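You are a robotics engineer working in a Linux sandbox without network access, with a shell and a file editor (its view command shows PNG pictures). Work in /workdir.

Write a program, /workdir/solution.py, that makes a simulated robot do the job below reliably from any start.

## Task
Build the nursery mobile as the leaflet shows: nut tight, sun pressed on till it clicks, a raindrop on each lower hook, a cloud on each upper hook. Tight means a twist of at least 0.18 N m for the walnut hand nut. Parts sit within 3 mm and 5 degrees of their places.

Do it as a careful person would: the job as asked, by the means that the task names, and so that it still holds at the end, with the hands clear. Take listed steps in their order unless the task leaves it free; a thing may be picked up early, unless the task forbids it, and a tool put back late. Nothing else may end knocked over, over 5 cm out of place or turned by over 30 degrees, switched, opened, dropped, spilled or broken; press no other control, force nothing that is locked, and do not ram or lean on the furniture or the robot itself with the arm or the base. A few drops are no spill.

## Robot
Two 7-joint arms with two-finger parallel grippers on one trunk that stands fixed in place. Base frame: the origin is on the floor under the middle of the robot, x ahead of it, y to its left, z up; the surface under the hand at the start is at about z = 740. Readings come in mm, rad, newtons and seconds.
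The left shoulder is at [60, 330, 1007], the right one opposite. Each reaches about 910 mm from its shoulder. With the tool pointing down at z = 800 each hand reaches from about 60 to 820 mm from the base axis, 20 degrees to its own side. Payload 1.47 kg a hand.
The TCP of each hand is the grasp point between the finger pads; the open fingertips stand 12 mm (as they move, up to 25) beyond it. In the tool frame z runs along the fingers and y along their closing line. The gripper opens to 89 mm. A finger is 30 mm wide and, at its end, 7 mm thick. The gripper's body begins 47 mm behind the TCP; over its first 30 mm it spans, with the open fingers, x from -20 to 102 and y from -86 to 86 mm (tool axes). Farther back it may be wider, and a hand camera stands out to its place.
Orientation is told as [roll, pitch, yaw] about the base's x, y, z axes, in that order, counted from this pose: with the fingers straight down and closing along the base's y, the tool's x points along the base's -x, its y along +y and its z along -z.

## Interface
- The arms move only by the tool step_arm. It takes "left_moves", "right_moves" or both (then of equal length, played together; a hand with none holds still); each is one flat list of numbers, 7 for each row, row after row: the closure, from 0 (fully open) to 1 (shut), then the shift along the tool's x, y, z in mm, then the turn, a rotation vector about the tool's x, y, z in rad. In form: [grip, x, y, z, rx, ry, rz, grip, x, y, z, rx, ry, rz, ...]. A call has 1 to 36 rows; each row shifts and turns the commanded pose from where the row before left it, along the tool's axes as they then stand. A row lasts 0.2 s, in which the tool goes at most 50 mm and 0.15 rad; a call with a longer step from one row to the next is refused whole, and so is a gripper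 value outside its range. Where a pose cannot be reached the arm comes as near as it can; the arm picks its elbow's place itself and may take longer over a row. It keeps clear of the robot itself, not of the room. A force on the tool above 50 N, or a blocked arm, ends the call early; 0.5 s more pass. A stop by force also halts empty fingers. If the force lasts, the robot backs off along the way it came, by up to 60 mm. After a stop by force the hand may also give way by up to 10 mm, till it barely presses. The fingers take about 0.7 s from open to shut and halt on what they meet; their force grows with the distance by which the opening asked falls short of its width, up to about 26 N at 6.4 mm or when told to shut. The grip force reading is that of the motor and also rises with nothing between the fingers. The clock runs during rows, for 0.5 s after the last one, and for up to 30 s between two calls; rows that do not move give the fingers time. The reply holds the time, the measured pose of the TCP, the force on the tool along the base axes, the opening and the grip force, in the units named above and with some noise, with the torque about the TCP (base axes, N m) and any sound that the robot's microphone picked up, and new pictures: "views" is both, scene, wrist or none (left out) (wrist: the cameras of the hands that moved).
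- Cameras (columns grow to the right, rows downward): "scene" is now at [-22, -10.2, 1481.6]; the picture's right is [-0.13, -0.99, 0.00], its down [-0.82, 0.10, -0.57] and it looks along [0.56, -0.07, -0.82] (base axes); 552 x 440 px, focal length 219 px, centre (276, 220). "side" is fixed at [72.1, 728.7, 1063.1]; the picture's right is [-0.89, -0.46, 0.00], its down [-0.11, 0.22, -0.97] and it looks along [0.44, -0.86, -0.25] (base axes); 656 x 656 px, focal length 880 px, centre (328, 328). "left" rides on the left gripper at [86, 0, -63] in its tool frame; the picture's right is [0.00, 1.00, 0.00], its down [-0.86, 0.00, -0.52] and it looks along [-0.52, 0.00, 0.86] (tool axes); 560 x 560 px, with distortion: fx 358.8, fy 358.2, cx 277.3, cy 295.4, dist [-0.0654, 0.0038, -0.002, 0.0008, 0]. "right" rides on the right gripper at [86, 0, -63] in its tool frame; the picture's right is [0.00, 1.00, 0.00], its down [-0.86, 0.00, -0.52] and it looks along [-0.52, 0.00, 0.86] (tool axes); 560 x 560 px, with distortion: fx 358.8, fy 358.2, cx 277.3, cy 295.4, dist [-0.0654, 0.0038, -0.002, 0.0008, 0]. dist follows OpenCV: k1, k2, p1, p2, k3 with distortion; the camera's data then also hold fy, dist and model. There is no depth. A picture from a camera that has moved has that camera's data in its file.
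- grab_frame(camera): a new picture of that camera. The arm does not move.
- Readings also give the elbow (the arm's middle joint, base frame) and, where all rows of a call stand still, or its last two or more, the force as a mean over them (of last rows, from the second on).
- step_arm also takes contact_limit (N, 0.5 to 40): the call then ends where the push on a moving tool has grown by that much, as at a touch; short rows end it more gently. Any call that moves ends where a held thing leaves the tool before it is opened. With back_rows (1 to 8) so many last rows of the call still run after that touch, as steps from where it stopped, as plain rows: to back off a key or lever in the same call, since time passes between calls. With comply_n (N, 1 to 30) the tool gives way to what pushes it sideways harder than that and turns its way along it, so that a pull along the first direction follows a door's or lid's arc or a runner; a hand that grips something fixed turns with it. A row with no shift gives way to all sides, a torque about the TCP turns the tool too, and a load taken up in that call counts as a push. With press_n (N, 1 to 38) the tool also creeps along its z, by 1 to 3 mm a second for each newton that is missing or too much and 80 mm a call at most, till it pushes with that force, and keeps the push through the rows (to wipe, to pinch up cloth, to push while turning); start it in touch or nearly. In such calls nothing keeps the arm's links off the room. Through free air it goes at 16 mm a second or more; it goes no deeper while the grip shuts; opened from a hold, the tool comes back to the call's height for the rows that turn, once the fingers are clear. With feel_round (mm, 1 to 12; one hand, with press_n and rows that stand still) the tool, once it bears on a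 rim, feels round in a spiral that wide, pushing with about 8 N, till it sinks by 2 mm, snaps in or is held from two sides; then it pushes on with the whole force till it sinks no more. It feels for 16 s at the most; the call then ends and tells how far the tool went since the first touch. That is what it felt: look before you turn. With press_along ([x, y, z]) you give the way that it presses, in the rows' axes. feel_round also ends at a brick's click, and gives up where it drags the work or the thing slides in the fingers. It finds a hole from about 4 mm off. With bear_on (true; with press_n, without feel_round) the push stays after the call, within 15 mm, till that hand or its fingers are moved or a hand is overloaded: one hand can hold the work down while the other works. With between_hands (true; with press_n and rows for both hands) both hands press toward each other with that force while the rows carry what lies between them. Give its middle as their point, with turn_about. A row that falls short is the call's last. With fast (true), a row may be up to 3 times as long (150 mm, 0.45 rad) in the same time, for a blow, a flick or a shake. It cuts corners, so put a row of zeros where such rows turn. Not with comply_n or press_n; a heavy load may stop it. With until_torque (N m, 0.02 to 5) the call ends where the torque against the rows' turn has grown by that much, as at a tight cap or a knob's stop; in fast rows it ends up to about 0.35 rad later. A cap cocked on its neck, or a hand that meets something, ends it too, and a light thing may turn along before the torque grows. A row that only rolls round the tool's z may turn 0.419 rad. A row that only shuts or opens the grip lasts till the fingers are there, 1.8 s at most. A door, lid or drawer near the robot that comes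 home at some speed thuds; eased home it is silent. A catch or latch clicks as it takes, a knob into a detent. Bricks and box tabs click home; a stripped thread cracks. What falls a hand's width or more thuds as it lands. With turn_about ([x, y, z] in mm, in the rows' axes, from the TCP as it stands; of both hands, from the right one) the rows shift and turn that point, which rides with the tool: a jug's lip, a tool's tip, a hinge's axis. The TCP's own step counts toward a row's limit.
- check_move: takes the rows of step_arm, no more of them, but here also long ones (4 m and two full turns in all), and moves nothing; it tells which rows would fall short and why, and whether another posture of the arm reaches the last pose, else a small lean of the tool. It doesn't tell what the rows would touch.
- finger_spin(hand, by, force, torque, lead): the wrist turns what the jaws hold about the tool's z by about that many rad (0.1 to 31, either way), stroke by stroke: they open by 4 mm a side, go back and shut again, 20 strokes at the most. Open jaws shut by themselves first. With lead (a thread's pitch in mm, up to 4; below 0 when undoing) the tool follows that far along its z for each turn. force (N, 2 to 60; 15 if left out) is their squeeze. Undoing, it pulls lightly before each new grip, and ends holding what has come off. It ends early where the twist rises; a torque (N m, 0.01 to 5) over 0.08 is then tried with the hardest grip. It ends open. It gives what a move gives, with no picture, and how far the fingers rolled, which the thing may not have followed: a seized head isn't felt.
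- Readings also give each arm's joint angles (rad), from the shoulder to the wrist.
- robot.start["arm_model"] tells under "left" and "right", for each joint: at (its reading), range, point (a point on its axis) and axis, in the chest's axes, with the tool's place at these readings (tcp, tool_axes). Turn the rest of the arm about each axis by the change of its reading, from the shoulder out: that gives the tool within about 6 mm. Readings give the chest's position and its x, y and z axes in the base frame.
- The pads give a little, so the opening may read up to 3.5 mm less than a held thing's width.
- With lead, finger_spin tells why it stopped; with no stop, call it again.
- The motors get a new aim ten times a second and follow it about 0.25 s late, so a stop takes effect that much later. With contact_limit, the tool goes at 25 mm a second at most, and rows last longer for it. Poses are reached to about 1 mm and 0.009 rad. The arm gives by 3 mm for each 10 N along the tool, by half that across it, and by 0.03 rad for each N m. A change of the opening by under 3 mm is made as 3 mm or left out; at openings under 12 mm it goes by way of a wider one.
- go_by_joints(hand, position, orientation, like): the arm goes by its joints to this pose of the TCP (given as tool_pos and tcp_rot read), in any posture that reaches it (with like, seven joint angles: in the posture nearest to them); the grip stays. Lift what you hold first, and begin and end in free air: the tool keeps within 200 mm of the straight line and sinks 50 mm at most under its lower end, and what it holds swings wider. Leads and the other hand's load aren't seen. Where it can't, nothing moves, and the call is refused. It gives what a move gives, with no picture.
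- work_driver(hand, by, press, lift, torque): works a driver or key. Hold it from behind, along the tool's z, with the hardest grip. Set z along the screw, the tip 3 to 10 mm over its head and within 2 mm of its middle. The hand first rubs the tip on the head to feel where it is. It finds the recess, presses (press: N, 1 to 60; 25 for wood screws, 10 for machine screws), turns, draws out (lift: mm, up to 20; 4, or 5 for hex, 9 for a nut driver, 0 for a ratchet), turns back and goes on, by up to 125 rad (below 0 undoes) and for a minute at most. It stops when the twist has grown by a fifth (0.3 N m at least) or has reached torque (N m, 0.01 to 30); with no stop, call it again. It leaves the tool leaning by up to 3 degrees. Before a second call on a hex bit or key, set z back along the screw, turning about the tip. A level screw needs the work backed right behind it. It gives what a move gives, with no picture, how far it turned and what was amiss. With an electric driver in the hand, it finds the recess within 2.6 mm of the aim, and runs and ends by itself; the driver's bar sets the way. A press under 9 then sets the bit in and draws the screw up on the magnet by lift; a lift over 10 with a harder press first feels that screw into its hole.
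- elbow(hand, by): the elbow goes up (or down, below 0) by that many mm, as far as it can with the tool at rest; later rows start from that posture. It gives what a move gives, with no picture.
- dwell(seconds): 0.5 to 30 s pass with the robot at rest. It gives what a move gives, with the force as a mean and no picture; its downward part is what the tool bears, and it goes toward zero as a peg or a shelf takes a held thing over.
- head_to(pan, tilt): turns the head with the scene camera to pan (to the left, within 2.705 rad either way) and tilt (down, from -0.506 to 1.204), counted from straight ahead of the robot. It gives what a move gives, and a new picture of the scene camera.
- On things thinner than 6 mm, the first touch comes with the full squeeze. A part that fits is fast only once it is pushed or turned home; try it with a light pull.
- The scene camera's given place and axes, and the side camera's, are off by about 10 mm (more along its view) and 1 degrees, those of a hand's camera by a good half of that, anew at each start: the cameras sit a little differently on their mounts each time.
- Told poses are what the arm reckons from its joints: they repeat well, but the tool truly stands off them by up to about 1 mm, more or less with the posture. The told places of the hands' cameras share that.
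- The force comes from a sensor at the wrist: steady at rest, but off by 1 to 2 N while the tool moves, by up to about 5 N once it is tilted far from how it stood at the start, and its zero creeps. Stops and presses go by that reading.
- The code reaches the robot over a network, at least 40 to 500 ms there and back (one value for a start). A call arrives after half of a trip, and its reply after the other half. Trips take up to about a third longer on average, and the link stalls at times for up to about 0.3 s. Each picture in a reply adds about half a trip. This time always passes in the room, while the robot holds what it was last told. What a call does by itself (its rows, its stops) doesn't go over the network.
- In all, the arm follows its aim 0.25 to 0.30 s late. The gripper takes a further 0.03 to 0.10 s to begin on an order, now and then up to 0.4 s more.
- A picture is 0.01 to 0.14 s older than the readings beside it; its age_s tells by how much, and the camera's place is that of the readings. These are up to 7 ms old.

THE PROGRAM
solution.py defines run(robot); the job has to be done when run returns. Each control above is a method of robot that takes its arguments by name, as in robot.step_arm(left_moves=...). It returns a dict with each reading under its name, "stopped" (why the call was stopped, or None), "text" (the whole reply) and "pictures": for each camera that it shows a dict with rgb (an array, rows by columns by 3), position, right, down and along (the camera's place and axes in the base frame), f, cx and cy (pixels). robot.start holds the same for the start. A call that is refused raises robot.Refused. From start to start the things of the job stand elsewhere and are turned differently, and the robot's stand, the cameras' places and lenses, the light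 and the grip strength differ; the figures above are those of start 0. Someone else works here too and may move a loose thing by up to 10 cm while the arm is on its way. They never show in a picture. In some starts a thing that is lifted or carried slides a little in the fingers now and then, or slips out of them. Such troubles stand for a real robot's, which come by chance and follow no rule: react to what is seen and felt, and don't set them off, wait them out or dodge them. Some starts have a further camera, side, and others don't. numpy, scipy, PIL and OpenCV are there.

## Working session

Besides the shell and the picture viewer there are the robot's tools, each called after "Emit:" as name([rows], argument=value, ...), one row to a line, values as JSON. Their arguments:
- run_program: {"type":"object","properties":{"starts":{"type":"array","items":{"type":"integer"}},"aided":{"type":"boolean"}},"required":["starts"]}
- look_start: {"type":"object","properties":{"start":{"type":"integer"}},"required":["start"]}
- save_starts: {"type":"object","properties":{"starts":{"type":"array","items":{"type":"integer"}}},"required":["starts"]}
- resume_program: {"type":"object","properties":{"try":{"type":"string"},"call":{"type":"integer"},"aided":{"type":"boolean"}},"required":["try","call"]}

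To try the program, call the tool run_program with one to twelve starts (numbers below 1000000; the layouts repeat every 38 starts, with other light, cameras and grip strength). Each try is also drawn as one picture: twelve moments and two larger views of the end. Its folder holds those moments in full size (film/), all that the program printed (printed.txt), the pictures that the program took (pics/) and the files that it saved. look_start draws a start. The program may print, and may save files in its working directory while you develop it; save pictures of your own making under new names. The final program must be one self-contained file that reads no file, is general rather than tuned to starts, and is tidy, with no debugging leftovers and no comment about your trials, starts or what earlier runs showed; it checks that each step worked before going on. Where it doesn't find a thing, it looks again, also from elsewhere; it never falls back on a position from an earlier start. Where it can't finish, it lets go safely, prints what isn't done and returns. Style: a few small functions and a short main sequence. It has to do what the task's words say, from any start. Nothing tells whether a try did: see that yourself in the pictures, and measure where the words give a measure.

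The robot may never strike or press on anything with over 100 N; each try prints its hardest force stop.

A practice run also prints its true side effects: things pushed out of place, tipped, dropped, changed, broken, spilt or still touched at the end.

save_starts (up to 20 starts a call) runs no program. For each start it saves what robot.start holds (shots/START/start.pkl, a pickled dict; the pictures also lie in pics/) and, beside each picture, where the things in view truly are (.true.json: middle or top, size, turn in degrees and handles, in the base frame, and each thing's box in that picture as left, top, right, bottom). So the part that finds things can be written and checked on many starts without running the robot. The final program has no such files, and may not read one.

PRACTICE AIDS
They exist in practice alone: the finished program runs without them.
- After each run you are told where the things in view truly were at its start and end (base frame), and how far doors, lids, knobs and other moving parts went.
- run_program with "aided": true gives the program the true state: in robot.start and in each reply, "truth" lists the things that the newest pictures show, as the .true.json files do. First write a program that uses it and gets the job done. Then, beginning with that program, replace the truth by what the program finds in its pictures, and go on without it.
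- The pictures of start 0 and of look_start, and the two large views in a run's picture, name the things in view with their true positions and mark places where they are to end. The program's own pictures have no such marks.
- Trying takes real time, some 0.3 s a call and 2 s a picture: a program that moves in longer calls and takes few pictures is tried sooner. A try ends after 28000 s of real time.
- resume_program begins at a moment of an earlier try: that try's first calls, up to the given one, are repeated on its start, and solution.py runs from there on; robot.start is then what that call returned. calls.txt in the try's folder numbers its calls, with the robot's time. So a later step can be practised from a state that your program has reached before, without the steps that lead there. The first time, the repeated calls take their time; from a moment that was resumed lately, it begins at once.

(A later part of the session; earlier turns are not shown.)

```bash
cd /workdir; cat src/10_geometry.py src/20_camera.py src/30_shapes.py
```

```text
"""Builds the nursery mobile with both arms, guided by the hand cameras and the wrist force.

Lengths are in mm and angles in rad. A pose is a 4 x 4 matrix in the robot's base frame.
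A part's own frame has its origin in the middle of its foot and z upward.
"""
from contextlib import suppress
from dataclasses import dataclass, field, replace

import cv2
import numpy as np
from scipy.ndimage import gaussian_filter1d
from scipy.sparse.csgraph import dijkstra
from scipy.spatial.distance import cdist
from scipy.spatial.transform import Rotation

BOARD, TABLE = 747., 740.
WALL = -625.
DOWN = np.diag([-1., 1., -1., 1.])
UP = np.array([0., 0., 1.])


class Trouble(Exception):
    """A step did not work out as planned."""


# ---------------------------------------------------------------- poses

def pose(x=0., y=0., z=0., yaw=0., pitch=0., roll=0.):
    out = np.eye(4)
    out[:3, :3] = Rotation.from_euler('xyz', [roll, pitch, yaw]).as_matrix()
    out[:3, 3] = x, y, z
    return out


def nudged(start, steps):
    """The poses got by shifting start and turning it about its origin, in base axes."""
    steps = np.atleast_2d(steps)
    out = np.tile(start, (len(steps), 1, 1))
    out[:, :3, 3] += steps[:, :3]
    out[:, :3, :3] = Rotation.from_rotvec(steps[:, 3:]).as_matrix() @ start[:3, :3]
    return out


def difference(a, b):
    """The step by which nudged() leads from pose b to pose a."""
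    turn = a[..., :3, :3] @ np.swapaxes(b[..., :3, :3], -1, -2)
    return np.concatenate([a[..., :3, 3] - b[..., :3, 3], Rotation.from_matrix(turn).as_rotvec()], -1)


def carried(poses, points):
    return points @ np.swapaxes(poses[..., :3, :3], -1, -2) + poses[..., None, :3, 3]


def inverse(matrix):
    return np.linalg.inv(matrix)


def size(vectors):
    return np.linalg.norm(vectors, axis=-1)


def unit(vectors):
    return vectors / np.maximum(size(vectors), 1e-9)[..., None]


def angles(count):
    return np.arange(count) * 2 * np.pi / count


def heading(matrix):
    return np.arctan2(matrix[1, 0], matrix[0, 0])


def tilt(matrix):
    return np.arccos(np.clip(matrix[2, 2], -1, 1))


def gap_between(a, b):
    return size(a[:3, 3] - b[:3, 3])


def fingertip(gap):
    return np.sqrt(55 ** 2 - (gap / 2 - 9) ** 2) - 30


def hand_boxes(gap):
    """Low and high corners of boxes round the gripper, in the tool frame. The first four are the fingers."""
    tip, half, wide = fingertip(gap), gap / 2, min(90, 54 + gap / 2)
    return np.array([[-15.5, half, tip - 11, 15.5, half + 7, tip], [-15.5, -half - 7, tip - 11, 15.5, -half, tip],
                     [-15.5, half, tip - 62, 15.5, half + 14, tip - 11],
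                     [-15.5, -half - 14, tip - 62, 15.5, -half, tip - 11],
                     [-22, -wide, -104, 22, wide, -42], [-28, -55, -150, 28, 55, -47], [-61, -21, -125, -25, 21, -81],
                     [73, -16, -107, 113, 16, -58], [25, -12, -140, 80, 12, -85]]).reshape(-1, 2, 3)


def corners(boxes):
    return np.stack([boxes[:, [i, j, k], [0, 1, 2]] for i in (0, 1) for j in (0, 1) for k in (0, 1)], 1)


class Chain:
    """Kinematics of one arm, for many postures at once. The third joint stays at zero: elbow up."""

    def __init__(self, model, chest):
        self.zero, self.range = np.array(model['at']), np.array(model['range'])
        self.point, self.axis = np.array(model['point']) + chest, unit(np.array(model['axis']))
        self.tool = pose(*(np.array(model['tcp']) + chest))
        self.tool[:3, :3] = Rotation.from_matrix(np.transpose(model['tool_axes'])).as_matrix()

    def forward(self, joints):
        """Tool poses, and a point on each joint's axis with that axis."""
        joints = np.atleast_2d(joints)
        link, points, axes = np.tile(np.eye(4), (len(joints), 1, 1)), [], []
        for point, axis, angle in zip(self.point, self.axis, (joints - self.zero).T):
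            points.append(carried(link, point[None])[:, 0])
            axes.append(link[:, :3, :3] @ axis)
            link = link @ nudged(pose(*point), np.outer(angle, np.r_[0, 0, 0, axis])) @ pose(*-point)
        return link @ self.tool, np.stack(points, 1), np.stack(axes, 1)

    def solve(self, tools):
        """Postures for these tool poses; NaN where there is none well within the joints' ranges."""
        tools = np.reshape(tools, (-1, 4, 4))
        joints = np.tile([0., 0., 0., 1.6, 0., 1.2, 0.], (len(tools), 1))
        reach = tools[:, :3, 3] - 150 * tools[:, :3, 2] - self.point[0]
        joints[:, 0] = np.arctan2(reach[:, 1], reach[:, 0]) * self.axis[0, 2]
        now, _, axes = self.forward(joints)
        flat = np.cross(np.cross(axes[:, 6], tools[:, :3, 0]), axes[:, 6])
        joints[:, 6] = np.arctan2((np.cross(now[:, :3, 0], flat) * axes[:, 6]).sum(1), (now[:, :3, 0] * flat).sum(1))
        weight = np.array([1, 1, 1, 300, 300, 300])
        for _ in range(25):
            now, points, axes = self.forward(joints)
            error = difference(tools, now) * weight
            jacobian = np.concatenate([np.cross(axes, now[:, None, :3, 3] - points), axes], 2) * weight
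            jacobian[:, 2] = 0
            step = np.linalg.solve(jacobian @ np.swapaxes(jacobian, 1, 2) + 50 * np.eye(7),
                                   jacobian @ error[..., None])[..., 0]
            joints += step / np.maximum(1, abs(step).max(1) / .4)[:, None]
        joints[:, 6] = (joints[:, 6] + np.pi) % (2 * np.pi) - np.pi
        within = (joints > self.range[:, 0] + .15) & (joints < self.range[:, 1] - .15)
        good = (size(error) < 1) & within.all(1) & (joints[:, 3] > .5) & (abs(joints[:, 4]) < 1.7)
        return np.where(good[:, None], joints, np.nan)

    def around(self, joints):
        """This posture and others near it, with the tool more or less raised."""
        random = np.random.default_rng(0)
        steps = random.normal([0, 0, 110, 0, 0, 0], [60, 60, 40, .15, .15, .3], (150, 6)) * random.uniform(.1, 2, (150, 1))
        postures = self.solve(nudged(self.forward(joints)[0][0], steps))
        return np.vstack([postures[abs(postures - joints).max(1) < 1.5], joints])


# ---------------------------------------------------------------- fitting shapes to pictures

NOMINAL_MOUNT = pose(86, 0, -63, np.pi / 2, 0, np.radians(-31.13))


class Shape:
    """Probes on a thing's outline: rows of point, tangent, radius, colour weights and the number of a hull.

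    A probe's edge lies its radius off the point, across the tangent as the camera sees it. The colour weights
    make the inside brighter than the outside. The probes of a hull count only on its convex silhouette.
    """

    def __init__(self, *probes):
        self.probes = np.vstack(probes)
        self.point, self.tangent, self.radius, self.colour, hull = np.hsplit(self.probes, [3, 6, 7, 13])
        self.groups = 1. * (self.colour[:, None] == np.unique(self.colour, axis=0)).all(2)
        balls = np.hstack([self.point, self.radius]).round(2)
        self.balls = np.unique(balls, axis=0)
        self.hulls = [(members, np.unique(balls[members], axis=0).astype(np.float32))
                      for members in hull.T == np.unique(hull[hull > 0])[:, None]]


def weighed(change, colours):
    """How much of a change of colour is of the wanted sort. Two sets of weights are tried."""
    return np.maximum((change * colours[..., :3]).sum(-1), (change * colours[..., 3:]).sum(-1))


class View:
    """A picture of a hand camera, with the place that it was taken from."""

    def __init__(self, picture, tool, mount, gap):
        self.picture, self.tool, self.mount, self.gap, self.camera = picture, tool, mount, gap, tool @ mount
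        self.eye = self.camera[:3, 3]
        self.image = cv2.GaussianBlur(picture['rgb'].astype(np.float32), (0, 0), .7) + 8
        self.free = np.zeros(self.image.shape[:2], np.uint8)
        self.free[5:-50, 5:-5] = 1
        for box in corners(hand_boxes(gap)[:4]):
            cv2.fillConvexPoly(self.free, cv2.convexHull(self.pixels(carried(tool, box)).astype(np.int32)), 0)

    def in_hand(self):
        """The same picture, for poses that are told in the tool's frame."""
        return View(self.picture, np.eye(4), self.mount, self.gap)

    def pixels(self, points):
        local = (points - self.eye) @ self.camera[:3, :3]
        depth = np.maximum(local[..., 2], .6 * size(local[..., :2]) + 1)
        x, y, lens = local[..., 0] / depth, local[..., 1] / depth, self.picture
        k1, k2, p1, p2, k3 = lens['dist']
        r = x * x + y * y
        gain = 1 + r * (k1 + r * (k2 + r * k3))
        return np.stack([lens['cx'] + lens['f'] * (x * gain + 2 * p1 * x * y + p2 * (r + 2 * x * x)),
                         lens['cy'] + lens['fy'] * (y * gain + p1 * (r + 2 * y * y) + 2 * p2 * x * y)], -1)

    def sample(self, pixels, layer=None):
        layer = self.image if layer is None else layer
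        return cv2.remap(layer, pixels.astype(np.float32), None, cv2.INTER_LINEAR,
                         borderMode=cv2.BORDER_REPLICATE)

    def shows(self, point):
        return self.sample(self.pixels(point)[None, None], self.free)[0, 0] > 0

    def outline(self, shape, poses):
        """For each pose and probe: its pixel, the pixels per mm outward, and whether it can be seen."""
        points = carried(poses, shape.point)
        normals = unit(np.cross(points - self.eye, shape.tangent @ np.swapaxes(poses[:, :3, :3], 1, 2)))
        edge = points + shape.radius * normals
        spots = self.pixels(edge)
        seen = self.sample(spots, self.free) > 0
        for members, balls in shape.hulls:
            own = (normals[:, members] @ poses[:, :3, :3]).astype(np.float32)
            reach = (own * shape.point[members]).sum(2) + 1.25 * shape.radius[members, 0]
            seen[:, members] &= reach > (own @ balls[:, :3].T + balls[:, 3]).max(2) - .3
        return spots, self.pixels(edge + normals) - spots, seen

    def contrast(self, shape, poses, width):
        """For each pose and probe: how clearly there is an edge of the right colour, and whether it can be seen."""
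        spots, outward, seen = self.outline(shape, poses)
        width = np.maximum(width, 1.8 / size(outward))
        depth = np.minimum(np.where(shape.radius.T > 0, shape.radius.T, np.inf), width)
        inside = self.sample(spots - outward * depth[..., None])
        outside = self.sample(spots + outward * width[..., None])
        return np.tanh(4 * weighed((inside - outside) / (inside + outside), shape.colour)) * seen, seen

    def edges(self, spots, normals, colours, reach):
        """How far along its normal each probe's nearest clear edge lies, in pixels, and how clear it is."""
        along = np.arange(-reach - 3, reach + 3.01, .25)
        line = spots[:, None] + along[:, None] * normals[:, None]
        sideways = normals[:, None, ::-1] * [1.5, -1.5]
        strip = self.sample(line) + self.sample(line + sideways) + self.sample(line - sideways)
        slope = weighed(-4 * gaussian_filter1d(strip / strip.mean(1, keepdims=True), 2.5, 1, 1), colours[:, None])
        best, row = np.argmax((slope * np.exp(-.5 * (along / reach) ** 2))[:, 12:-12], 1) + 12, np.arange(len(spots))
        for _ in range(4):
            best += np.argmax([slope[row, best + step] for step in (-1, 0, 1)], 0) - 1
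        before, peak, after = (slope[row, best + step] for step in (-1, 0, 1))
        return along[best] + np.clip((before - after) / np.minimum(before - 2 * peak + after, -1e-6), -2, 2) / 8, peak

    def traced(self, shape, where):
        """The visible probes of a shape at this pose, each put on the edge next to it."""
        spots, outward, seen = (values[0] for values in self.outline(shape, where[None]))
        offset, clear = self.edges(spots, unit(outward), shape.colour, 4)
        normals = unit(np.cross(shape.point - carried(inverse(where), self.eye[None]), shape.tangent))
        points = shape.point + normals * (offset * (clear > .04) / size(outward))[:, None]
        return Shape(np.column_stack([points, shape.probes[:, 3:-1], 0 * offset])[seen])


def match(sights, poses, width=1.):
    """How well a shape lies on edges in the views, from 0 to 1, for each pose. Each of its colours has to fit."""
    sums = counts = 0
    for view, shape in sights:
        values, seen = view.contrast(shape, np.reshape(poses, (-1, 4, 4)), width)
        sums, counts = sums + values @ shape.groups, counts + seen @ shape.groups
    return ((counts * np.sqrt(np.maximum(sums / (counts + 1), 0))).sum(1) / (counts.sum(1) + 1.5)) ** 2


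def stirred(start, frame, steps):
    """The poses got by moving start along and about the axes of a frame."""
    return frame @ nudged(np.eye(4), steps) @ inverse(frame) @ start


def refine(sights, start, frame, freedom, reaches=(5, 3, 2, 1.5)):
    """The pose near start that puts the probes on the edges. Freedom: how far it may move in the frame's axes."""
    small = np.array([.1, .1, .1, .001, .001, .001])
    total, hold = np.zeros(6), 1 / np.array(freedom) ** 2
    for reach in reaches:
        poses, rows = stirred(start, frame, total + np.vstack([np.zeros(6), np.diag(small)])), []
        for view, shape in sights:
            spots, outward, seen = view.outline(shape, poses)
            normals = unit(outward[0])
            offset, clear = view.edges(spots[0], normals, shape.colour, reach)
            slopes = ((spots[1:] - spots[0]) * normals).sum(2).T / small
            rows.append(np.column_stack([slopes, offset, np.clip(clear * 12 - .3, 0, 1) * seen[0]]))
        slopes, offset, trust = np.hsplit(np.vstack(rows), [6, 7])
        step = np.zeros(6)
        for _ in range(5):
            weighted = slopes * trust / (1 + ((offset - slopes @ step[:, None]) / (reach / 2)) ** 2) / reach
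            step = np.linalg.solve(weighted.T @ slopes + np.diag(hold), weighted.T @ offset[:, 0] - hold * total)
        total += step
    return stirred(start, frame, total)[0]


def explore(sights, guesses, pivot, spread, widths=(3., 2., 1.3)):
    """The best pose bred from the guesses, by shifting them and turning them about a point of the shape."""
    random, poses = np.random.default_rng(0), np.reshape(guesses, (-1, 4, 4))
    for turn, width in enumerate(widths):
        parents = poses[np.arange(max(len(poses), 400)) % len(poses)]
        frames = np.tile(np.eye(4), (len(parents), 1, 1))
        frames[:, :3, 3] = carried(parents, np.array([pivot]))[:, 0]
        steps = random.normal(size=(len(parents), 6)) * spread * .5 ** turn
        steps[:len(poses)] = 0
        poses = stirred(parents, frames, steps)
        poses = poses[np.argsort(-match(sights, poses, width))[:16]]
    return poses[0]


def fit(sights, guesses, height, spread, freedom):
    """The best pose of a shape and how well it matches; it turns about the point at this height of its axis.

    A single guess is only refined, unless a pose farther off matches clearly better.
    """
    starts = [explore(sights, guesses, height * UP, spread)] + [guesses] * (np.ndim(guesses) == 2)
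    poses = [refine(sights, start, pose(*carried(start, height * UP[None])[0]), np.maximum(freedom, 1e-4))
             for start in starts]
    qualities = match(sights, poses)
    best = np.argmax(qualities + .05 * np.arange(len(poses)))
    return poses[best], qualities[best]


# ---------------------------------------------------------------- what the things look like

BRASS, YELLOW, BLUE, WHITE = (.3, 1.4, -1.7) * 2, (1.5, .2, -1.8) * 2, (-2, 1, .7) * 2, (-2.6, 0, 2.9, .5, .5, .5)
TEAL, RED, DARK, LIGHT = (-1.7, .8, .6) * 2, (1.6, -2.2, .2) * 2, (0, -1.2, -.4) * 2, (1.5, 1.5, 1.5) * 2
STEEL, BEECH = (-1.5, 0, 1.7, -.6, -.6, -.2), (2.5, -1.5, -1.8, 1.6, .6, .3)
WALNUT, HOLLOW = (0, -1.2, -.4, .6, .3, .1), (-1.6, 2.2, -.2, -.5, -.7, -.5)


def probes(points, tangents, radius, colour, hull=0):
    points, tangents = np.broadcast_arrays(np.atleast_2d(points), tangents)
    return np.column_stack([points, unit(tangents), np.tile([radius, *colour, hull], (len(points), 1))])


def edge(start, end, count, colour, radius=0., hull=0):
    share = (np.arange(count)[:, None] + .5) / count
    return probes(np.multiply(start, 1 - share) + np.multiply(end, share), np.subtract(end, start), radius, colour, hull)


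def rod(start, end, radius, count, colour, hull=0):
    return np.vstack([edge(a, b, count, colour, radius, hull) for a, b in ((start, end), (end, start))])


def circle(radius, height, colour, count=20, hull=0):
    c, s = np.cos(angles(count)), np.sin(angles(count))
    return probes(np.column_stack([radius * c, radius * s, 0 * c + height]), np.column_stack([-s, c, 0 * c]),
                  0, colour, hull)


def square(width, height, colour, count=3, hull=0):
    points = np.array([[1, 1, 0], [-1, 1, 0], [-1, -1, 0], [1, -1, 0]]) * width / 2 + height * UP
    return np.vstack([edge(points[i - 1], points[i], count, colour, hull=hull) for i in range(4)])


def ball(centre, radius, colour, count=24, hull=1):
    height = np.linspace(-1, 1, count + 2)[1:-1]
    around, flat = np.arange(count) * 2.39996, np.sqrt(1 - height ** 2)
    return probes(centre, np.column_stack([flat * np.cos(around), flat * np.sin(around), height]), radius, colour, hull)


def moved(where, rows):
    return np.column_stack([carried(where, rows[:, :3]), rows[:, 3:6] @ where[:3, :3].T, rows[:, 6:]])


def solid(rim, low, high):
    """The rims of an upright body between two heights, from a function that gives a rim at a height."""
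    rims, middle = np.vstack([rim((high - low) / 2), rim((low - high) / 2)]), pose(z=(low + high) / 2)
    return np.vstack([moved(middle, rims), moved(middle @ pose(roll=np.pi), rims)])


def cylinder(radius, low, high, colour, count=20, hull=1):
    return solid(lambda height: circle(radius, height, colour, count, hull), low, high)


def block(width, low, high, colour, count=3, hull=1):
    sides = [rod((x, y, low), (x, y, high), 0, count, colour, hull)
             for x in (-width / 2, width / 2) for y in (-width / 2, width / 2)]
    return np.vstack([solid(lambda height: square(width, height, colour, count, hull), low, high), *sides])


def eye(height):
    ring = circle(9.3, 0, BRASS, 14)
    ring[:, 6] = 1.15
    return np.vstack([moved(pose(z=height, roll=side * np.pi / 2), ring) for side in (-1, 1)])


def hooks(hollow, yaw):
    """Four wires, each with a dip at this distance from the middle and a ball beyond it."""
    bends = [(19, 0, 11), (hollow - 18, 0, 11), (hollow, 0, 3), (hollow + 12, 0, 11)]
    wire = np.vstack([rod(a, b, 1.7, count, BRASS) for a, b, count in zip(bends, bends[1:], (4, 2, 2))]
                     + [ball((hollow + 15, 0, 15.5), 2.7, BRASS, 6, 0)])
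    return np.vstack([moved(pose(yaw=yaw + turn), wire) for turn in angles(4)])


def fingers(gap):
    """The edges of both fingers that the hand camera sees against the room."""
    lines = [((15.6, 2.8, -1.8), (15.6, 6.2, -1.8), 3), ((15.6, 6.9, -3.5), (15.6, 6.9, -14 if gap > 30 else -10), 5),
             ((-10, 0, -.7), (11, 0, -.7), 6), ((-14.8, 0, -33), (-14.8, 0, -7), 8)]
    if gap < 50:
        lines.append(((7.9, 13.8, -15), (7.9, 13.8, -29), 5))
    shift, mirror = np.array([0, gap / 2, np.sqrt(55.45 ** 2 - (gap / 2 - 8.96) ** 2) - 30.45]), np.array([1, -1, 1])
    return Shape(*(edge(b + shift, a + shift, count, DARK) for a, b, count in lines),
                 *(edge((a + shift) * mirror, (b + shift) * mirror, count, DARK) for a, b, count in lines))


def grip(height, wide, tight, width, lean=0., at=(0, 0), yaw=0.):
    """A grip that has the part's axis, at this height, at (x, z) of the tool. A lean below 0 lowers the camera."""
    return Grip(pose(z=height, yaw=yaw, pitch=lean) @ DOWN @ pose(-at[0], 0, -at[1]), wide, tight, width)


def side_grips(height, wide, tight, width, yaw=0.):
    """Grips from above, straight or leaning, in which the fingertips reach down to this height."""
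    return [grip(height + 15.5 * abs(lean), wide, tight, width, lean, (0, fingertip(width)), yaw) for lean in (0, .27, -.27)]


def eye_grips(height):
    """Grips that pinch the rim of an ornament's eye with a corner of the pads and leave its hole free."""
    return [grip(height, 20, 0, 2.4, lean, (20.3, 26)) for lean in (0, .3, -.3, .55, -.55)]


@dataclass(eq=False)
class Grip:
    """The tool's pose in the part's frame, the openings to come with and to hold with, and the part's width."""
    tool: np.ndarray
    wide: float
    tight: float
    width: float


@dataclass(eq=False)
class Kind:
    """A sort of thing. Its spot (colour, inner and outer radius, height) is what gives it away from afar.

    A thing that can topple has a body: the height, opening and width at which to take it while it lies.
    """
    name: str
    shape: Shape
    spot: tuple
    grips: list = field(default_factory=list)
    symmetry: int = 0
    eye: float = 0.
    body: tuple = None
    spare_grips: list = field(default_factory=list)


@dataclass(eq=False)
class Part:
    kind: Kind
    pose: np.ndarray = None
    mounted: bool = False


STUD = np.vstack([rod((0, 0, 195), (0, 0, 205), 3.8, 6, STEEL), circle(3, 207, STEEL, 8)])
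BASE = Kind('base', Shape(square(16.3, 24, DARK, 6), circle(64, 22, LIGHT, 24)), (DARK, 3, 18, 26), symmetry=4)
HOLDER = Kind('holder', Shape(block(49.8, 0, 20, DARK)), (DARK, 19, 42, 15), symmetry=4)
POST = Kind('post', Shape(STUD, rod((0, 0, 180), (0, 0, 194), 3.8, 4, STEEL), block(10, 98, 177, BEECH, 4),
                          rod((0, 0, 25), (0, 0, 96), 12, 6, BEECH), cylinder(11.8, 20, 97, BEECH, 16, 2)),
            (BEECH, 6, 20, 100), side_grips(150, 36, 0, 10), 4)
TEAL_RING = Kind('teal ring', Shape(cylinder(28.6, 0, 10, TEAL, 28)), (TEAL, 22, 37, 7), [grip(5, 78, 55, 58, -.68, (10.5, 20))],
                 spare_grips=side_grips(2, 78, 55, 58))
LARGE_CROSS = Kind('large cross', Shape(hooks(80, 0), square(10.5, 14, DARK, 4)), (DARK, 1, 11, 16),
                   side_grips(1.6, 46, 0, 33.5, np.pi / 4), 4)
SLEEVE = Kind('sleeve', Shape(cylinder(10.8, 0, 44, WHITE), rod((0, 0, 4), (0, 0, 42), 11, 4, WHITE), circle(7.4, 44, DARK, 14)),
              (DARK, 3, 9.3, 46), side_grips(28, 38, 0, 22), body=(7, 0, 22))
SMALL_CROSS = Kind('small cross', Shape(hooks(58, np.pi / 4), square(10.6, 14, DARK), cylinder(16.6, 0, 14, DARK)),
                   (DARK, 11, 26, 9), side_grips(1.6, 46, 0, 33.5), 4)
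RED_RING = Kind('red ring', Shape(cylinder(13.6, .2, 9.7, RED, 32), circle(7.7, 10, HOLLOW, 14)), (RED, 10, 21, 7), side_grips(1.5, 44, 0, 28))
NUT = Kind('nut', Shape(cylinder(14.6, .3, 14, WALNUT, 24), circle(4.1, 14, STEEL, 12)), (DARK, 9, 23, 9),
           side_grips(1.6, 46, 0, 29.5))
SUN = Kind('sun', Shape(ball((0, 0, 15), 16.4, YELLOW, 40),
                        *(moved(pose(yaw=turn), ball((18.4, 0, 15), 4.1, YELLOW)) for turn in angles(10))),
           (YELLOW, 12, 30, 15), side_grips(3.6, 58, 37, 43), 10)
DROP = Kind('raindrop', Shape(ball((0, 0, 11), 12.6, BLUE, 36), ball((0, 0, 34), 2.8, BLUE, 12), eye(53),
                              rod((0, 0, 39), (0, 0, 43), 1, 1, BRASS)), (BLUE, 7, 24, 12), eye_grips(53), 2, 53, (10, 18.5, 25))
CLOUD = Kind('cloud', Shape(ball((-14.5, 0, 9), 9.7, WHITE, 24), ball((14.5, 0, 9), 9.7, WHITE, 24),
                            ball((0, 0, 17.5), 10.7, WHITE, 36), eye(44), rod((0, 0, 30), (0, 0, 34), 1, 1, BRASS)),
             (WHITE, 6, 32, 12), eye_grips(44), 2, 44, (9, 41, 48))

# The parts of the stack in the leaflet's order, with the heights over the post's foot where each is let go and ends.
STACK = {POST: (0, 0), TEAL_RING: (20, 20), LARGE_CROSS: (142, 98), SLEEVE: (112, 112), SMALL_CROSS: (156, 156),
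         RED_RING: (170, 170), NUT: (187.2, 180), SUN: (199.4, 198)}
# For parts that need their own: the force that ends a push, its stride, and how far short of its seat it may end.
TOUCH = {POST: (6., 2., 9), RED_RING: (3.5, 2.5, 5), SUN: (1.5, 1., 4)}
# For each sort of ornament: its cross, the distance of the hooks' dips from the post, and the first hook's bearing.
HOOKS = {DROP: (LARGE_CROSS, 80, 0), CLOUD: (SMALL_CROSS, 58, np.pi / 4)}
```

```bash
cd /workdir; cat src/35_find.py src/40_arm.py src/50_plan.py
```

```text
# ---------------------------------------------------------------- finding things in pictures

GRID, FOUND, SURE = 2., .4, .58


def grid(frame, xs, ys):
    x, y = np.meshgrid(np.arange(*xs, GRID), np.arange(*ys, GRID))
    return carried(frame, np.stack([x, y, 0 * x], -1)) * [1, 1, 0]


def ground(frame, points):
    """Height of the board or the table under these points."""
    local = carried(inverse(frame), np.atleast_2d(points))
    return np.where((local[..., 0] > -207) & (abs(local[..., 1]) < 302), BOARD, TABLE)


def spot(part):
    return carried(part.pose, part.kind.spot[3] * UP[None])[0]


def stands(part):
    return tilt(part.pose) < .05 and part.pose[2, 3] < BOARD + 5


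def lies(part):
    return part.kind.body is not None and tilt(part.pose) > .7


def patches(views, kind, area):
    """Places in the area (a grid of points) that stand out to all sides as this kind's spot would, best first."""
    colour, inner, outer, height = kind.spot
    points, responses = area + (BOARD - 2 + height) * UP, []
    around = np.column_stack([np.cos(angles(12)), np.sin(angles(12))]) / GRID
    for view in views:
        pixels = view.pixels(points)
        shade = cv2.GaussianBlur(np.log(view.sample(pixels)), (0, 0), 1)
        inside, outside = ([np.roll(shade, np.rint(way * radius).astype(int), (0, 1)) for way in around]
                           for radius in (inner, outer))
        hidden = (view.sample(pixels, view.free) == 0) | (unit(view.eye - points)[..., 2] < .6)
        contrast = (np.subtract(inside, outside) @ np.float32(colour).reshape(2, 3).T).max(-1)
        responses.append(np.ma.masked_array(np.sort(contrast, 0)[1:5].mean(0), hidden))
    response = cv2.GaussianBlur(np.ma.median(np.ma.stack(responses), 0).filled(0).astype(np.float32), (0, 0), 1.5)
    peaks = (response == cv2.dilate(response, np.ones((13, 13)))) & (response > .08)
    return points[peaks][np.argsort(-response[peaks])]


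def best_sights(views, kind, point):
    showing = [view for view in views if view.shows(point)]
    showing.sort(key=lambda view: size(view.eye - point) / max(unit(view.eye - point)[2], .1))
    return [(view, kind.shape) for view in showing[:3]]


def locate(views, kind, point, frame):
    """The pose of a thing of this kind whose spot is near the point, and how well it matches."""
    sights, height = best_sights(views, kind, point), kind.spot[3]
    if not sights:
        return None, 0.
    floor = pose(point[0], point[1], ground(frame, point)[0])
    yaws = angles(8 * kind.symmetry)[:8] if kind.symmetry else [0.]
    upright = [floor @ pose(x, y, yaw=yaw) for x in range(-10, 11, 5) for y in range(-10, 11, 5) for yaw in yaws]
    turn = .05 * bool(kind.symmetry)
    results = [fit(sights, upright, height, [2, 2, 0, 0, 0, turn], [6, 6, .4, 0, 0, turn * 4])]
    if abs(abs(carried(inverse(frame), point[None])[0, 1]) - 310) < 35:
        results.append(fit(sights, upright, height, [2, 2, 3, .2, .2, turn], [6, 6, 4, .2, .2, turn * 4]))
    if kind.body:
        lying = [floor @ pose(0, 0, 11.5, yaw) @ pose(y=aside, pitch=1.7) @ pose(z=-12, yaw=np.pi / 2 + roll)
                 for yaw in angles(32) for aside in (-7, 0, 7) for roll in angles(8)[:4 if kind is DROP else 1]]
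        results.append(fit(sights, lying, 12, [2.5, 2.5, .5, .1, .1, .1], [6, 6, 1.5, .2, .2, .2]))
    return max(results, key=lambda result: result[1] + .04 * (result is results[0]))


def refit(part, views):
    """The pose of a part that is believed to be near its place, and how well it matches."""
    turn, free = .04 * bool(part.kind.symmetry), not stands(part)
    sights = [(view, part.kind.shape) for view in views]
    spread = np.array([2.5, 2.5, 1.5 * free, .04 * free, .04 * free, turn * (1 + 2 * free)])
    return fit(sights, part.pose, part.kind.spot[3], spread, spread * [1.6, 1.6, 2, 5, 5, 6] + [0, 0, .3, 0, 0, 0])


# ---------------------------------------------------------------- arms

class Arm:
    def __init__(self, robot, side):
        self.robot, self.side = robot, side
        self.chain = Chain(robot.start['arm_model'][side], np.array(robot.start['chest position']))
        self.rest = pose(290, self.chain.point[0, 1], 1230, np.pi) @ DOWN
        self.mount = NOMINAL_MOUNT
        self.opening, self.trail = 89., []
        self.load = self.grip = self.hold = self.outline = self.origin = None
        self.read(robot.start)

    def read(self, reply):
        roll, pitch, yaw = reply[self.side + '_tcp_rot']
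        self.tool = pose(*reply[self.side + '_tool_pos'], yaw, pitch, roll) @ DOWN
        self.joints = np.array(reply[self.side + '_joint angles'])
        self.force = np.array(reply[self.side + '_wrist_force'])
        self.gap = reply[self.side + '_finger_gap']
        return reply

    def call(self, control, **arguments):
        try:
            return self.read(getattr(self.robot, control)(**arguments))
        except self.robot.Refused as refusal:
            raise Trouble(f'{control} was refused: {refusal}') from refusal

    def play(self, steps, **options):
        """Plays shifts and turns along the tool's axes, at the present opening."""
        rows = np.column_stack([np.full(len(steps), 1 - self.opening / 89), steps])
        for first in range(0, len(rows), 36):
            reply = self.call('step_arm', **{self.side + '_moves': rows[first:first + 36].ravel().tolist()}, **options)
            if reply['stopped']:
                break
        return reply

    def wait(self, rows=1, **options):
        return self.play(np.zeros((rows, 6)), **options)

    def line(self, target, limit=None, stride=25.):
        """Moves the tool straight to a pose, or till it touches something, and tells whether it got there.

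        The report of a lost load doesn't end the move: soft things give it when they flex. The hold is seen later.
        """
        for _ in range(4):
            whole = difference(target, self.tool)
            count = int(max(size(whole[:3]) / stride, size(whole[3:]) / .1)) + 1
            way = nudged(self.tool, np.outer(np.arange(count + 1) / count, whole))
            options = {'contact_limit': limit} if limit else {}
            stopped = self.play(difference(inverse(way[:-1]) @ way[1:], np.eye(4)), **options)['stopped']
            if 'left the tool' not in (stopped or ''):
                break
        return not stopped

    def glide(self, *targets, limit=5., stride=25.):
        """Straight moves into a narrow place, which have to meet nothing. The way back is kept."""
        for target in targets:
            self.trail.append(self.tool)
            self.line(target, limit, stride)
            if gap_between(self.tool, target) > 3:
                raise Trouble(f'the {self.side} hand was held up')

    def withdraw(self):
        while self.trail:
            self.line(self.trail.pop(), 12.)

    def spread(self, opening):
        self.opening = opening
        self.wait(2)

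    def has(self, width):
        """Whether the fingers stand as they would on a thing of this width."""
        return .6 * width < self.gap < width + 3.5

    def release(self):
        """Opens the fingers and draws them back, as far as the arm reaches."""
        self.spread(self.grip.wide)
        backs = self.tool @ [pose(z=-back) for back in (75, 55, 40, 25)]
        self.load, self.trail = None, [backs[np.argmin(np.isnan(self.chain.solve(backs)[:, 0]))]]
        self.withdraw()

    def swing(self, *postures):
        """Goes from posture to posture by the joints, in pieces short enough to keep to the straight way."""
        for goal in postures:
            count = int(np.ceil(abs(goal - self.joints).max() / 1.5 - .01))
            for posture in np.linspace(self.joints, goal, count + 1)[1:]:
                tool = self.chain.forward(posture)[0][0]
                angle = Rotation.from_matrix((tool @ DOWN)[:3, :3]).as_euler('xyz')
                for _ in range(2):
                    reply = self.call('go_by_joints', hand=self.side, position=tool[:3, 3].tolist(),
                                      orientation=angle.tolist(), like=posture.tolist())
                    if 'left the tool' not in (reply['stopped'] or ''):
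                        break
                note('POSTURE', posture, self.joints) if abs(posture - self.joints).max() > .15 else None  #DBG
                if gap_between(self.tool, tool) > 8:
                    raise Trouble(f'the {self.side} arm fell short: {reply["stopped"]}')

    def look(self):
        picture = self.wait(views='wrist')['pictures'][self.side]
        return View(picture, self.tool, self.mount, self.gap)

    def limbs(self, joints):
        """The tool poses, and balls round the forearm and wrist, for these postures."""
        tools, points, _ = self.chain.forward(joints)
        share = np.linspace(0, 1, 6)[:, None]
        centres = np.concatenate([points[:, 3, None] * (1 - share) + points[:, 4, None] * share,
                                  carried(tools, np.outer([-175, -215, -260], UP))], 1)
        return tools, centres, np.array([60.] * 6 + [48., 48., 52.])

    def balls(self):
        """Balls round the arm and hand as they stand."""
        _, centres, radii = self.limbs(self.joints)
        boxes = corners(hand_boxes(self.opening))
        hand = carried(self.tool, np.unique((boxes[:, None] + boxes[:, :, None]).reshape(-1, 3) / 2, axis=0))
        return np.vstack([np.column_stack([centres[0], radii]), np.column_stack([hand, np.full(len(hand), 2.)])])


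# ---------------------------------------------------------------- finding room

ENOUGH, PLENTY = 5., 16.


def fixtures():
    """Balls round the leaflet, the spools, the cloth and the window sill, in the frame of the work place."""
    leaflet = [(173 + 145 * up, y, 265 * up - 7, 16) for up in np.linspace(0, 1, 14) for y in range(-198, 199, 18)]
    spools = [(x, y, z, 19) for x in (102, 166, 230) for y in (-358, -421) for z in (0, 14, 28)]
    cloth = [(x, y, -5, 35) for x in range(0, 300, 50) for y in (345, 395)]
    sill = [(x, WALL, 215, 35) for x in range(-800, -360, 40)]
    return np.array(leaflet + spools + cloth + sill)


def placed(where, balls):
    return np.column_stack([carried(where, balls[:, :3]), balls[:, 3]])


def bounds(balls):
    return np.array([(balls[:, :3] - balls[:, 3:]).min(0), (balls[:, :3] + balls[:, 3:]).max(0)])


def from_above(goals, height=80.):
    """For each goal, the way straight down to it."""
    goals = np.reshape(goals, (-1, 4, 4))
    return np.stack([pose(z=height) @ goals, goals], 1)


def alike(kind):
    """The turns about its upright axis that leave a thing of this kind as it was."""
    return np.array([pose(yaw=yaw) for yaw in angles(kind.symmetry or 16)])


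def shortest(stops, free):
    """The postures of the shortest route from the first stop to the second, on which all postures are free."""
    lengths, tried = cdist(stops, stops) + .5, set()
    while True:
        onward, route = dijkstra(lengths, indices=1, return_predecessors=True)[1], [0]
        if onward[0] < 0:
            return []
        while route[-1] != 1:
            route.append(onward[route[-1]])
        legs = set(zip(route, route[1:])) - tried
        if not legs:
            return list(stops[route[1:]])
        tried |= legs
        for a, b in legs:
            if not free(np.linspace(stops[a], stops[b], int(abs(stops[a] - stops[b]).max() / .04) + 3)).all():
                lengths[a, b] = lengths[b, a] = np.inf


@dataclass(eq=False)
class Plan:
    """Which arm takes a part with which grip from which of its like poses, and the way that it brings it along."""
    worth: float
    arm: Arm
    part: Part
    grip: Grip
    start: np.ndarray
    way: np.ndarray


class Cell:
    """The two arms, and what is known of the things round them."""

    def __init__(self, robot):
        self.arms = [Arm(robot, 'left'), Arm(robot, 'right')]
        self.frame, self.base, self.holder = None, Part(BASE, mounted=True), Part(HOLDER)
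        self.parts = [Part(kind) for kind in (*STACK, *[DROP, CLOUD] * 4)]

    def other(self, arm):
        return self.arms[arm is self.arms[0]]

    def first(self, kind):
        return next(part for part in self.parts if part.kind is kind)

    def loose(self, *kinds):
        """The parts, of these kinds or of all, that are known to lie about."""
        return [part for part in self.parts if part.pose is not None and not part.mounted
                and (part.kind in kinds or not kinds) and not any(arm.load is part for arm in self.arms)]

    def mobile(self):
        return [part for part in (self.base, *self.parts) if part.mounted]

    def obstacles(self, *without, extra=()):
        things = [part for part in (*self.loose(), *self.mobile(), self.holder, *extra)
                  if part.pose is not None and part not in without]
        columns = [(*arm.chain.point[0, :2], z, 70) for arm in self.arms for z in range(780, 1050, 60)]
        return np.vstack([placed(self.frame, fixtures()), columns,
                          *(placed(part.pose, part.kind.shape.balls) for part in things)])

    def clearance(self, arm, joints, balls, opening, load=None):
        """For each posture, the least room round the hand, arm and load. The fingers may come a little nearer."""
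        joints = np.atleast_2d(joints)
        good, room = ~np.isnan(joints[:, 0]), np.full(len(joints), -np.inf)
        if not good.any():
            return room
        tools, centres, radii = arm.limbs(joints[good])
        hand = hand_boxes(opening) if load is None else np.concatenate([hand_boxes(opening), load[None]])
        nearest = cdist(centres.reshape(-1, 3), balls[:, :3]) - balls[:, 3]
        gaps = [(nearest.min(1).reshape(len(tools), -1) - radii).min(1)]
        rows, columns = np.nonzero(cdist(carried(tools, -50 * UP[None])[:, 0], balls[:, :3]) - balls[:, 3] < 175)
        local = np.einsum('ni,nij->nj', balls[columns, :3] - tools[rows, :3, 3], tools[rows, :3, :3])
        for number, (low, high) in enumerate(hand):
            outside = size(np.maximum(np.maximum(low - local, local - high), 0)) - balls[columns, 3]
            np.minimum.at(gaps[0], rows, outside + 3 * (number < 4))
        body = carried(tools, corners(hand[4:9]).reshape(-1, 3))
        gaps.append((body[..., 2] - ground(self.frame, body)).min(1) + 9)
        gaps.append((centres[..., 2] - radii).min(1) - BOARD)
        gaps.append((carried(inverse(self.frame), centres)[..., 1] - radii).min(1) - WALL)
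        room[good] = np.min(gaps, 0)
        return room

    def rooms(self, arm, ways, grips, balls, back=80):
        """The room that each grip has on each way of a part, and on the empty hand's way to and from its end."""
        tools = np.array([ways @ grip.tool for grip in grips])
        tools = np.concatenate([tools[:, :, -1:] @ [pose(z=-back), pose(z=-back / 2)], tools], 2)
        joints = arm.chain.solve(tools)
        room = self.clearance(arm, joints, balls, grips[0].wide).reshape(tools.shape[:3]).min(2)
        joints = joints.reshape(*tools.shape[:3], 7)
        tips = carried(tools[:, :, -1], corners(hand_boxes(grips[0].width)[:2]).reshape(-1, 3))
        fit = (np.ptp(joints, axis=2).max(2) < 1.2) & ((tips[..., 2] - ground(self.frame, tips)).min(2) > -1.5)
        strain = .3 * abs(joints[:, :, -1, 6]) + abs(tools[:, :, -1, 1, 3] - arm.rest[1, 3]) / 400
        return np.where(fit, np.minimum(room, PLENTY) - strain, -np.inf)

    def plan(self, part, ways, balls, grips=None, extra=()):
        """The best plan to bring a part along one of these ways, on which the balls stand."""
        grips, starts = grips or part.kind.grips, part.pose @ alike(part.kind)
        ways = np.concatenate([ways @ turn for turn in alike(part.kind)])
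        plans = {}
        for arm in self.arms:
            if arm.load is not None:
                continue
            giver = [self.other(arm).balls()] if self.other(arm).load is part else []
            taking = self.rooms(arm, from_above(starts), grips, np.vstack([self.obstacles(part, extra=extra), *giver]))
            bringing = self.rooms(arm, ways, grips, balls, 40)
            PLANS.append((part.kind.name, part.pose[:3, 3], np.degrees(heading(part.pose)), arm.side, taking, bringing.max(1)))  #DBG
            for rank, (grip, take, bring) in enumerate(zip(grips, taking, bringing)):
                plan = Plan(min(take.max(), bring.max()), arm, part, grip, starts[take.argmax()], ways[bring.argmax()])
                plans[plan] = min(plan.worth, ENOUGH) + plan.worth + .2 * (take.max() + bring.max()) - 3 * rank ** .3
        return max(plans, key=plans.get)

    def travel(self, arm, tool):
        """Takes the hand to a pose, by way of raised postures where the direct way is not free."""
        balls = np.vstack([self.obstacles(), self.other(arm).balls()])
        load = arm.load and bounds(placed(arm.hold, arm.load.kind.shape.balls))
        ends, places = np.array([arm.joints, arm.chain.solve(tool)[0]]), np.array([arm.tool, tool])[:, :3, 3]
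        if np.isnan(ends).any():
            raise Trouble(f'the {arm.side} hand cannot reach there')
        at_ends = .8 * self.clearance(arm, ends, balls, arm.opening, load) - 1

        def free(postures):
            """The room asked for grows with the distance from both ends."""
            points = arm.chain.forward(postures)[0][:, :3, 3]
            need = np.minimum((at_ends + growth * cdist(points, places)).min(1), margin)
            return ((self.clearance(arm, postures, balls, arm.opening, load) > need)
                    & (points[:, 2] > min(*places[:, 2], 900) - 3))

        for margin, growth, count in ((18, .1, 0), (18, .1, 20), (9, .02, 40)):
            stops = [ends] + [near[free(near)][:count] for near in map(arm.chain.around, ends[:count])]
            if route := shortest(np.vstack(stops), free):
                return arm.swing(*route)
        note('no way', ends, at_ends, [len(stop) for stop in stops])  #DBG
        raise Trouble(f'no free way for the {arm.side} arm')

    def park(self, arm):
        if gap_between(arm.tool, arm.rest) > 10:
            self.travel(arm, arm.rest)

    def take_over(self, arm):
        """Makes this arm the working one."""
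        if self.other(arm).load is None:
            self.park(self.other(arm))

    def viewpoint(self, arm, target, distance):
        """The handiest tool pose with a steep view of a point, and its worth."""
        sight = unit(np.array([0, -.16, 1])) * distance
        tools = np.array([pose(yaw=yaw, pitch=pitch) @ DOWN for yaw in angles(12) for pitch in (0, .3)])
        tools[:, :3, 3] = target - carried(tools @ arm.mount, sight[None])[:, 0]
        joints = arm.chain.solve(tools)
        worth = np.minimum(self.clearance(arm, joints, self.obstacles(), arm.opening), 30)
        worth -= 4 * np.nan_to_num(size(joints - arm.joints))
        return tools[np.argmax(worth)], worth.max()

    def look_at(self, target, distance, *arms):
        """A steep view of a point, by the handiest of these arms or of both."""
        tool, _, arm = max(((*self.viewpoint(arm, target, distance), arm) for arm in arms or self.arms),
                           key=lambda choice: choice[1])
        self.take_over(arm)
        self.travel(arm, tool)
        return arm.look()

    def look_twice(self, arm, tool, axis, twice=True):
        """Takes the hand to a pose, with a picture from there and one from farther round an upright axis."""
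        turned = stirred(tool, pose(*axis), np.outer([1.3, -1.3, .9, -.9, .5, -.5], [0, 0, 0, 0, 0, 1]))
        joints = arm.chain.solve([tool, *turned])
        room = self.clearance(arm, joints[1:], np.vstack([self.obstacles(), self.other(arm).balls()]), arm.opening)
        views = []
        for place in (*turned[(room > 15) & (abs(joints[1:] - joints[0]).max(1) < 2)][:twice], tool):
            self.travel(arm, place)
            views.append(arm.look())
        return views
```

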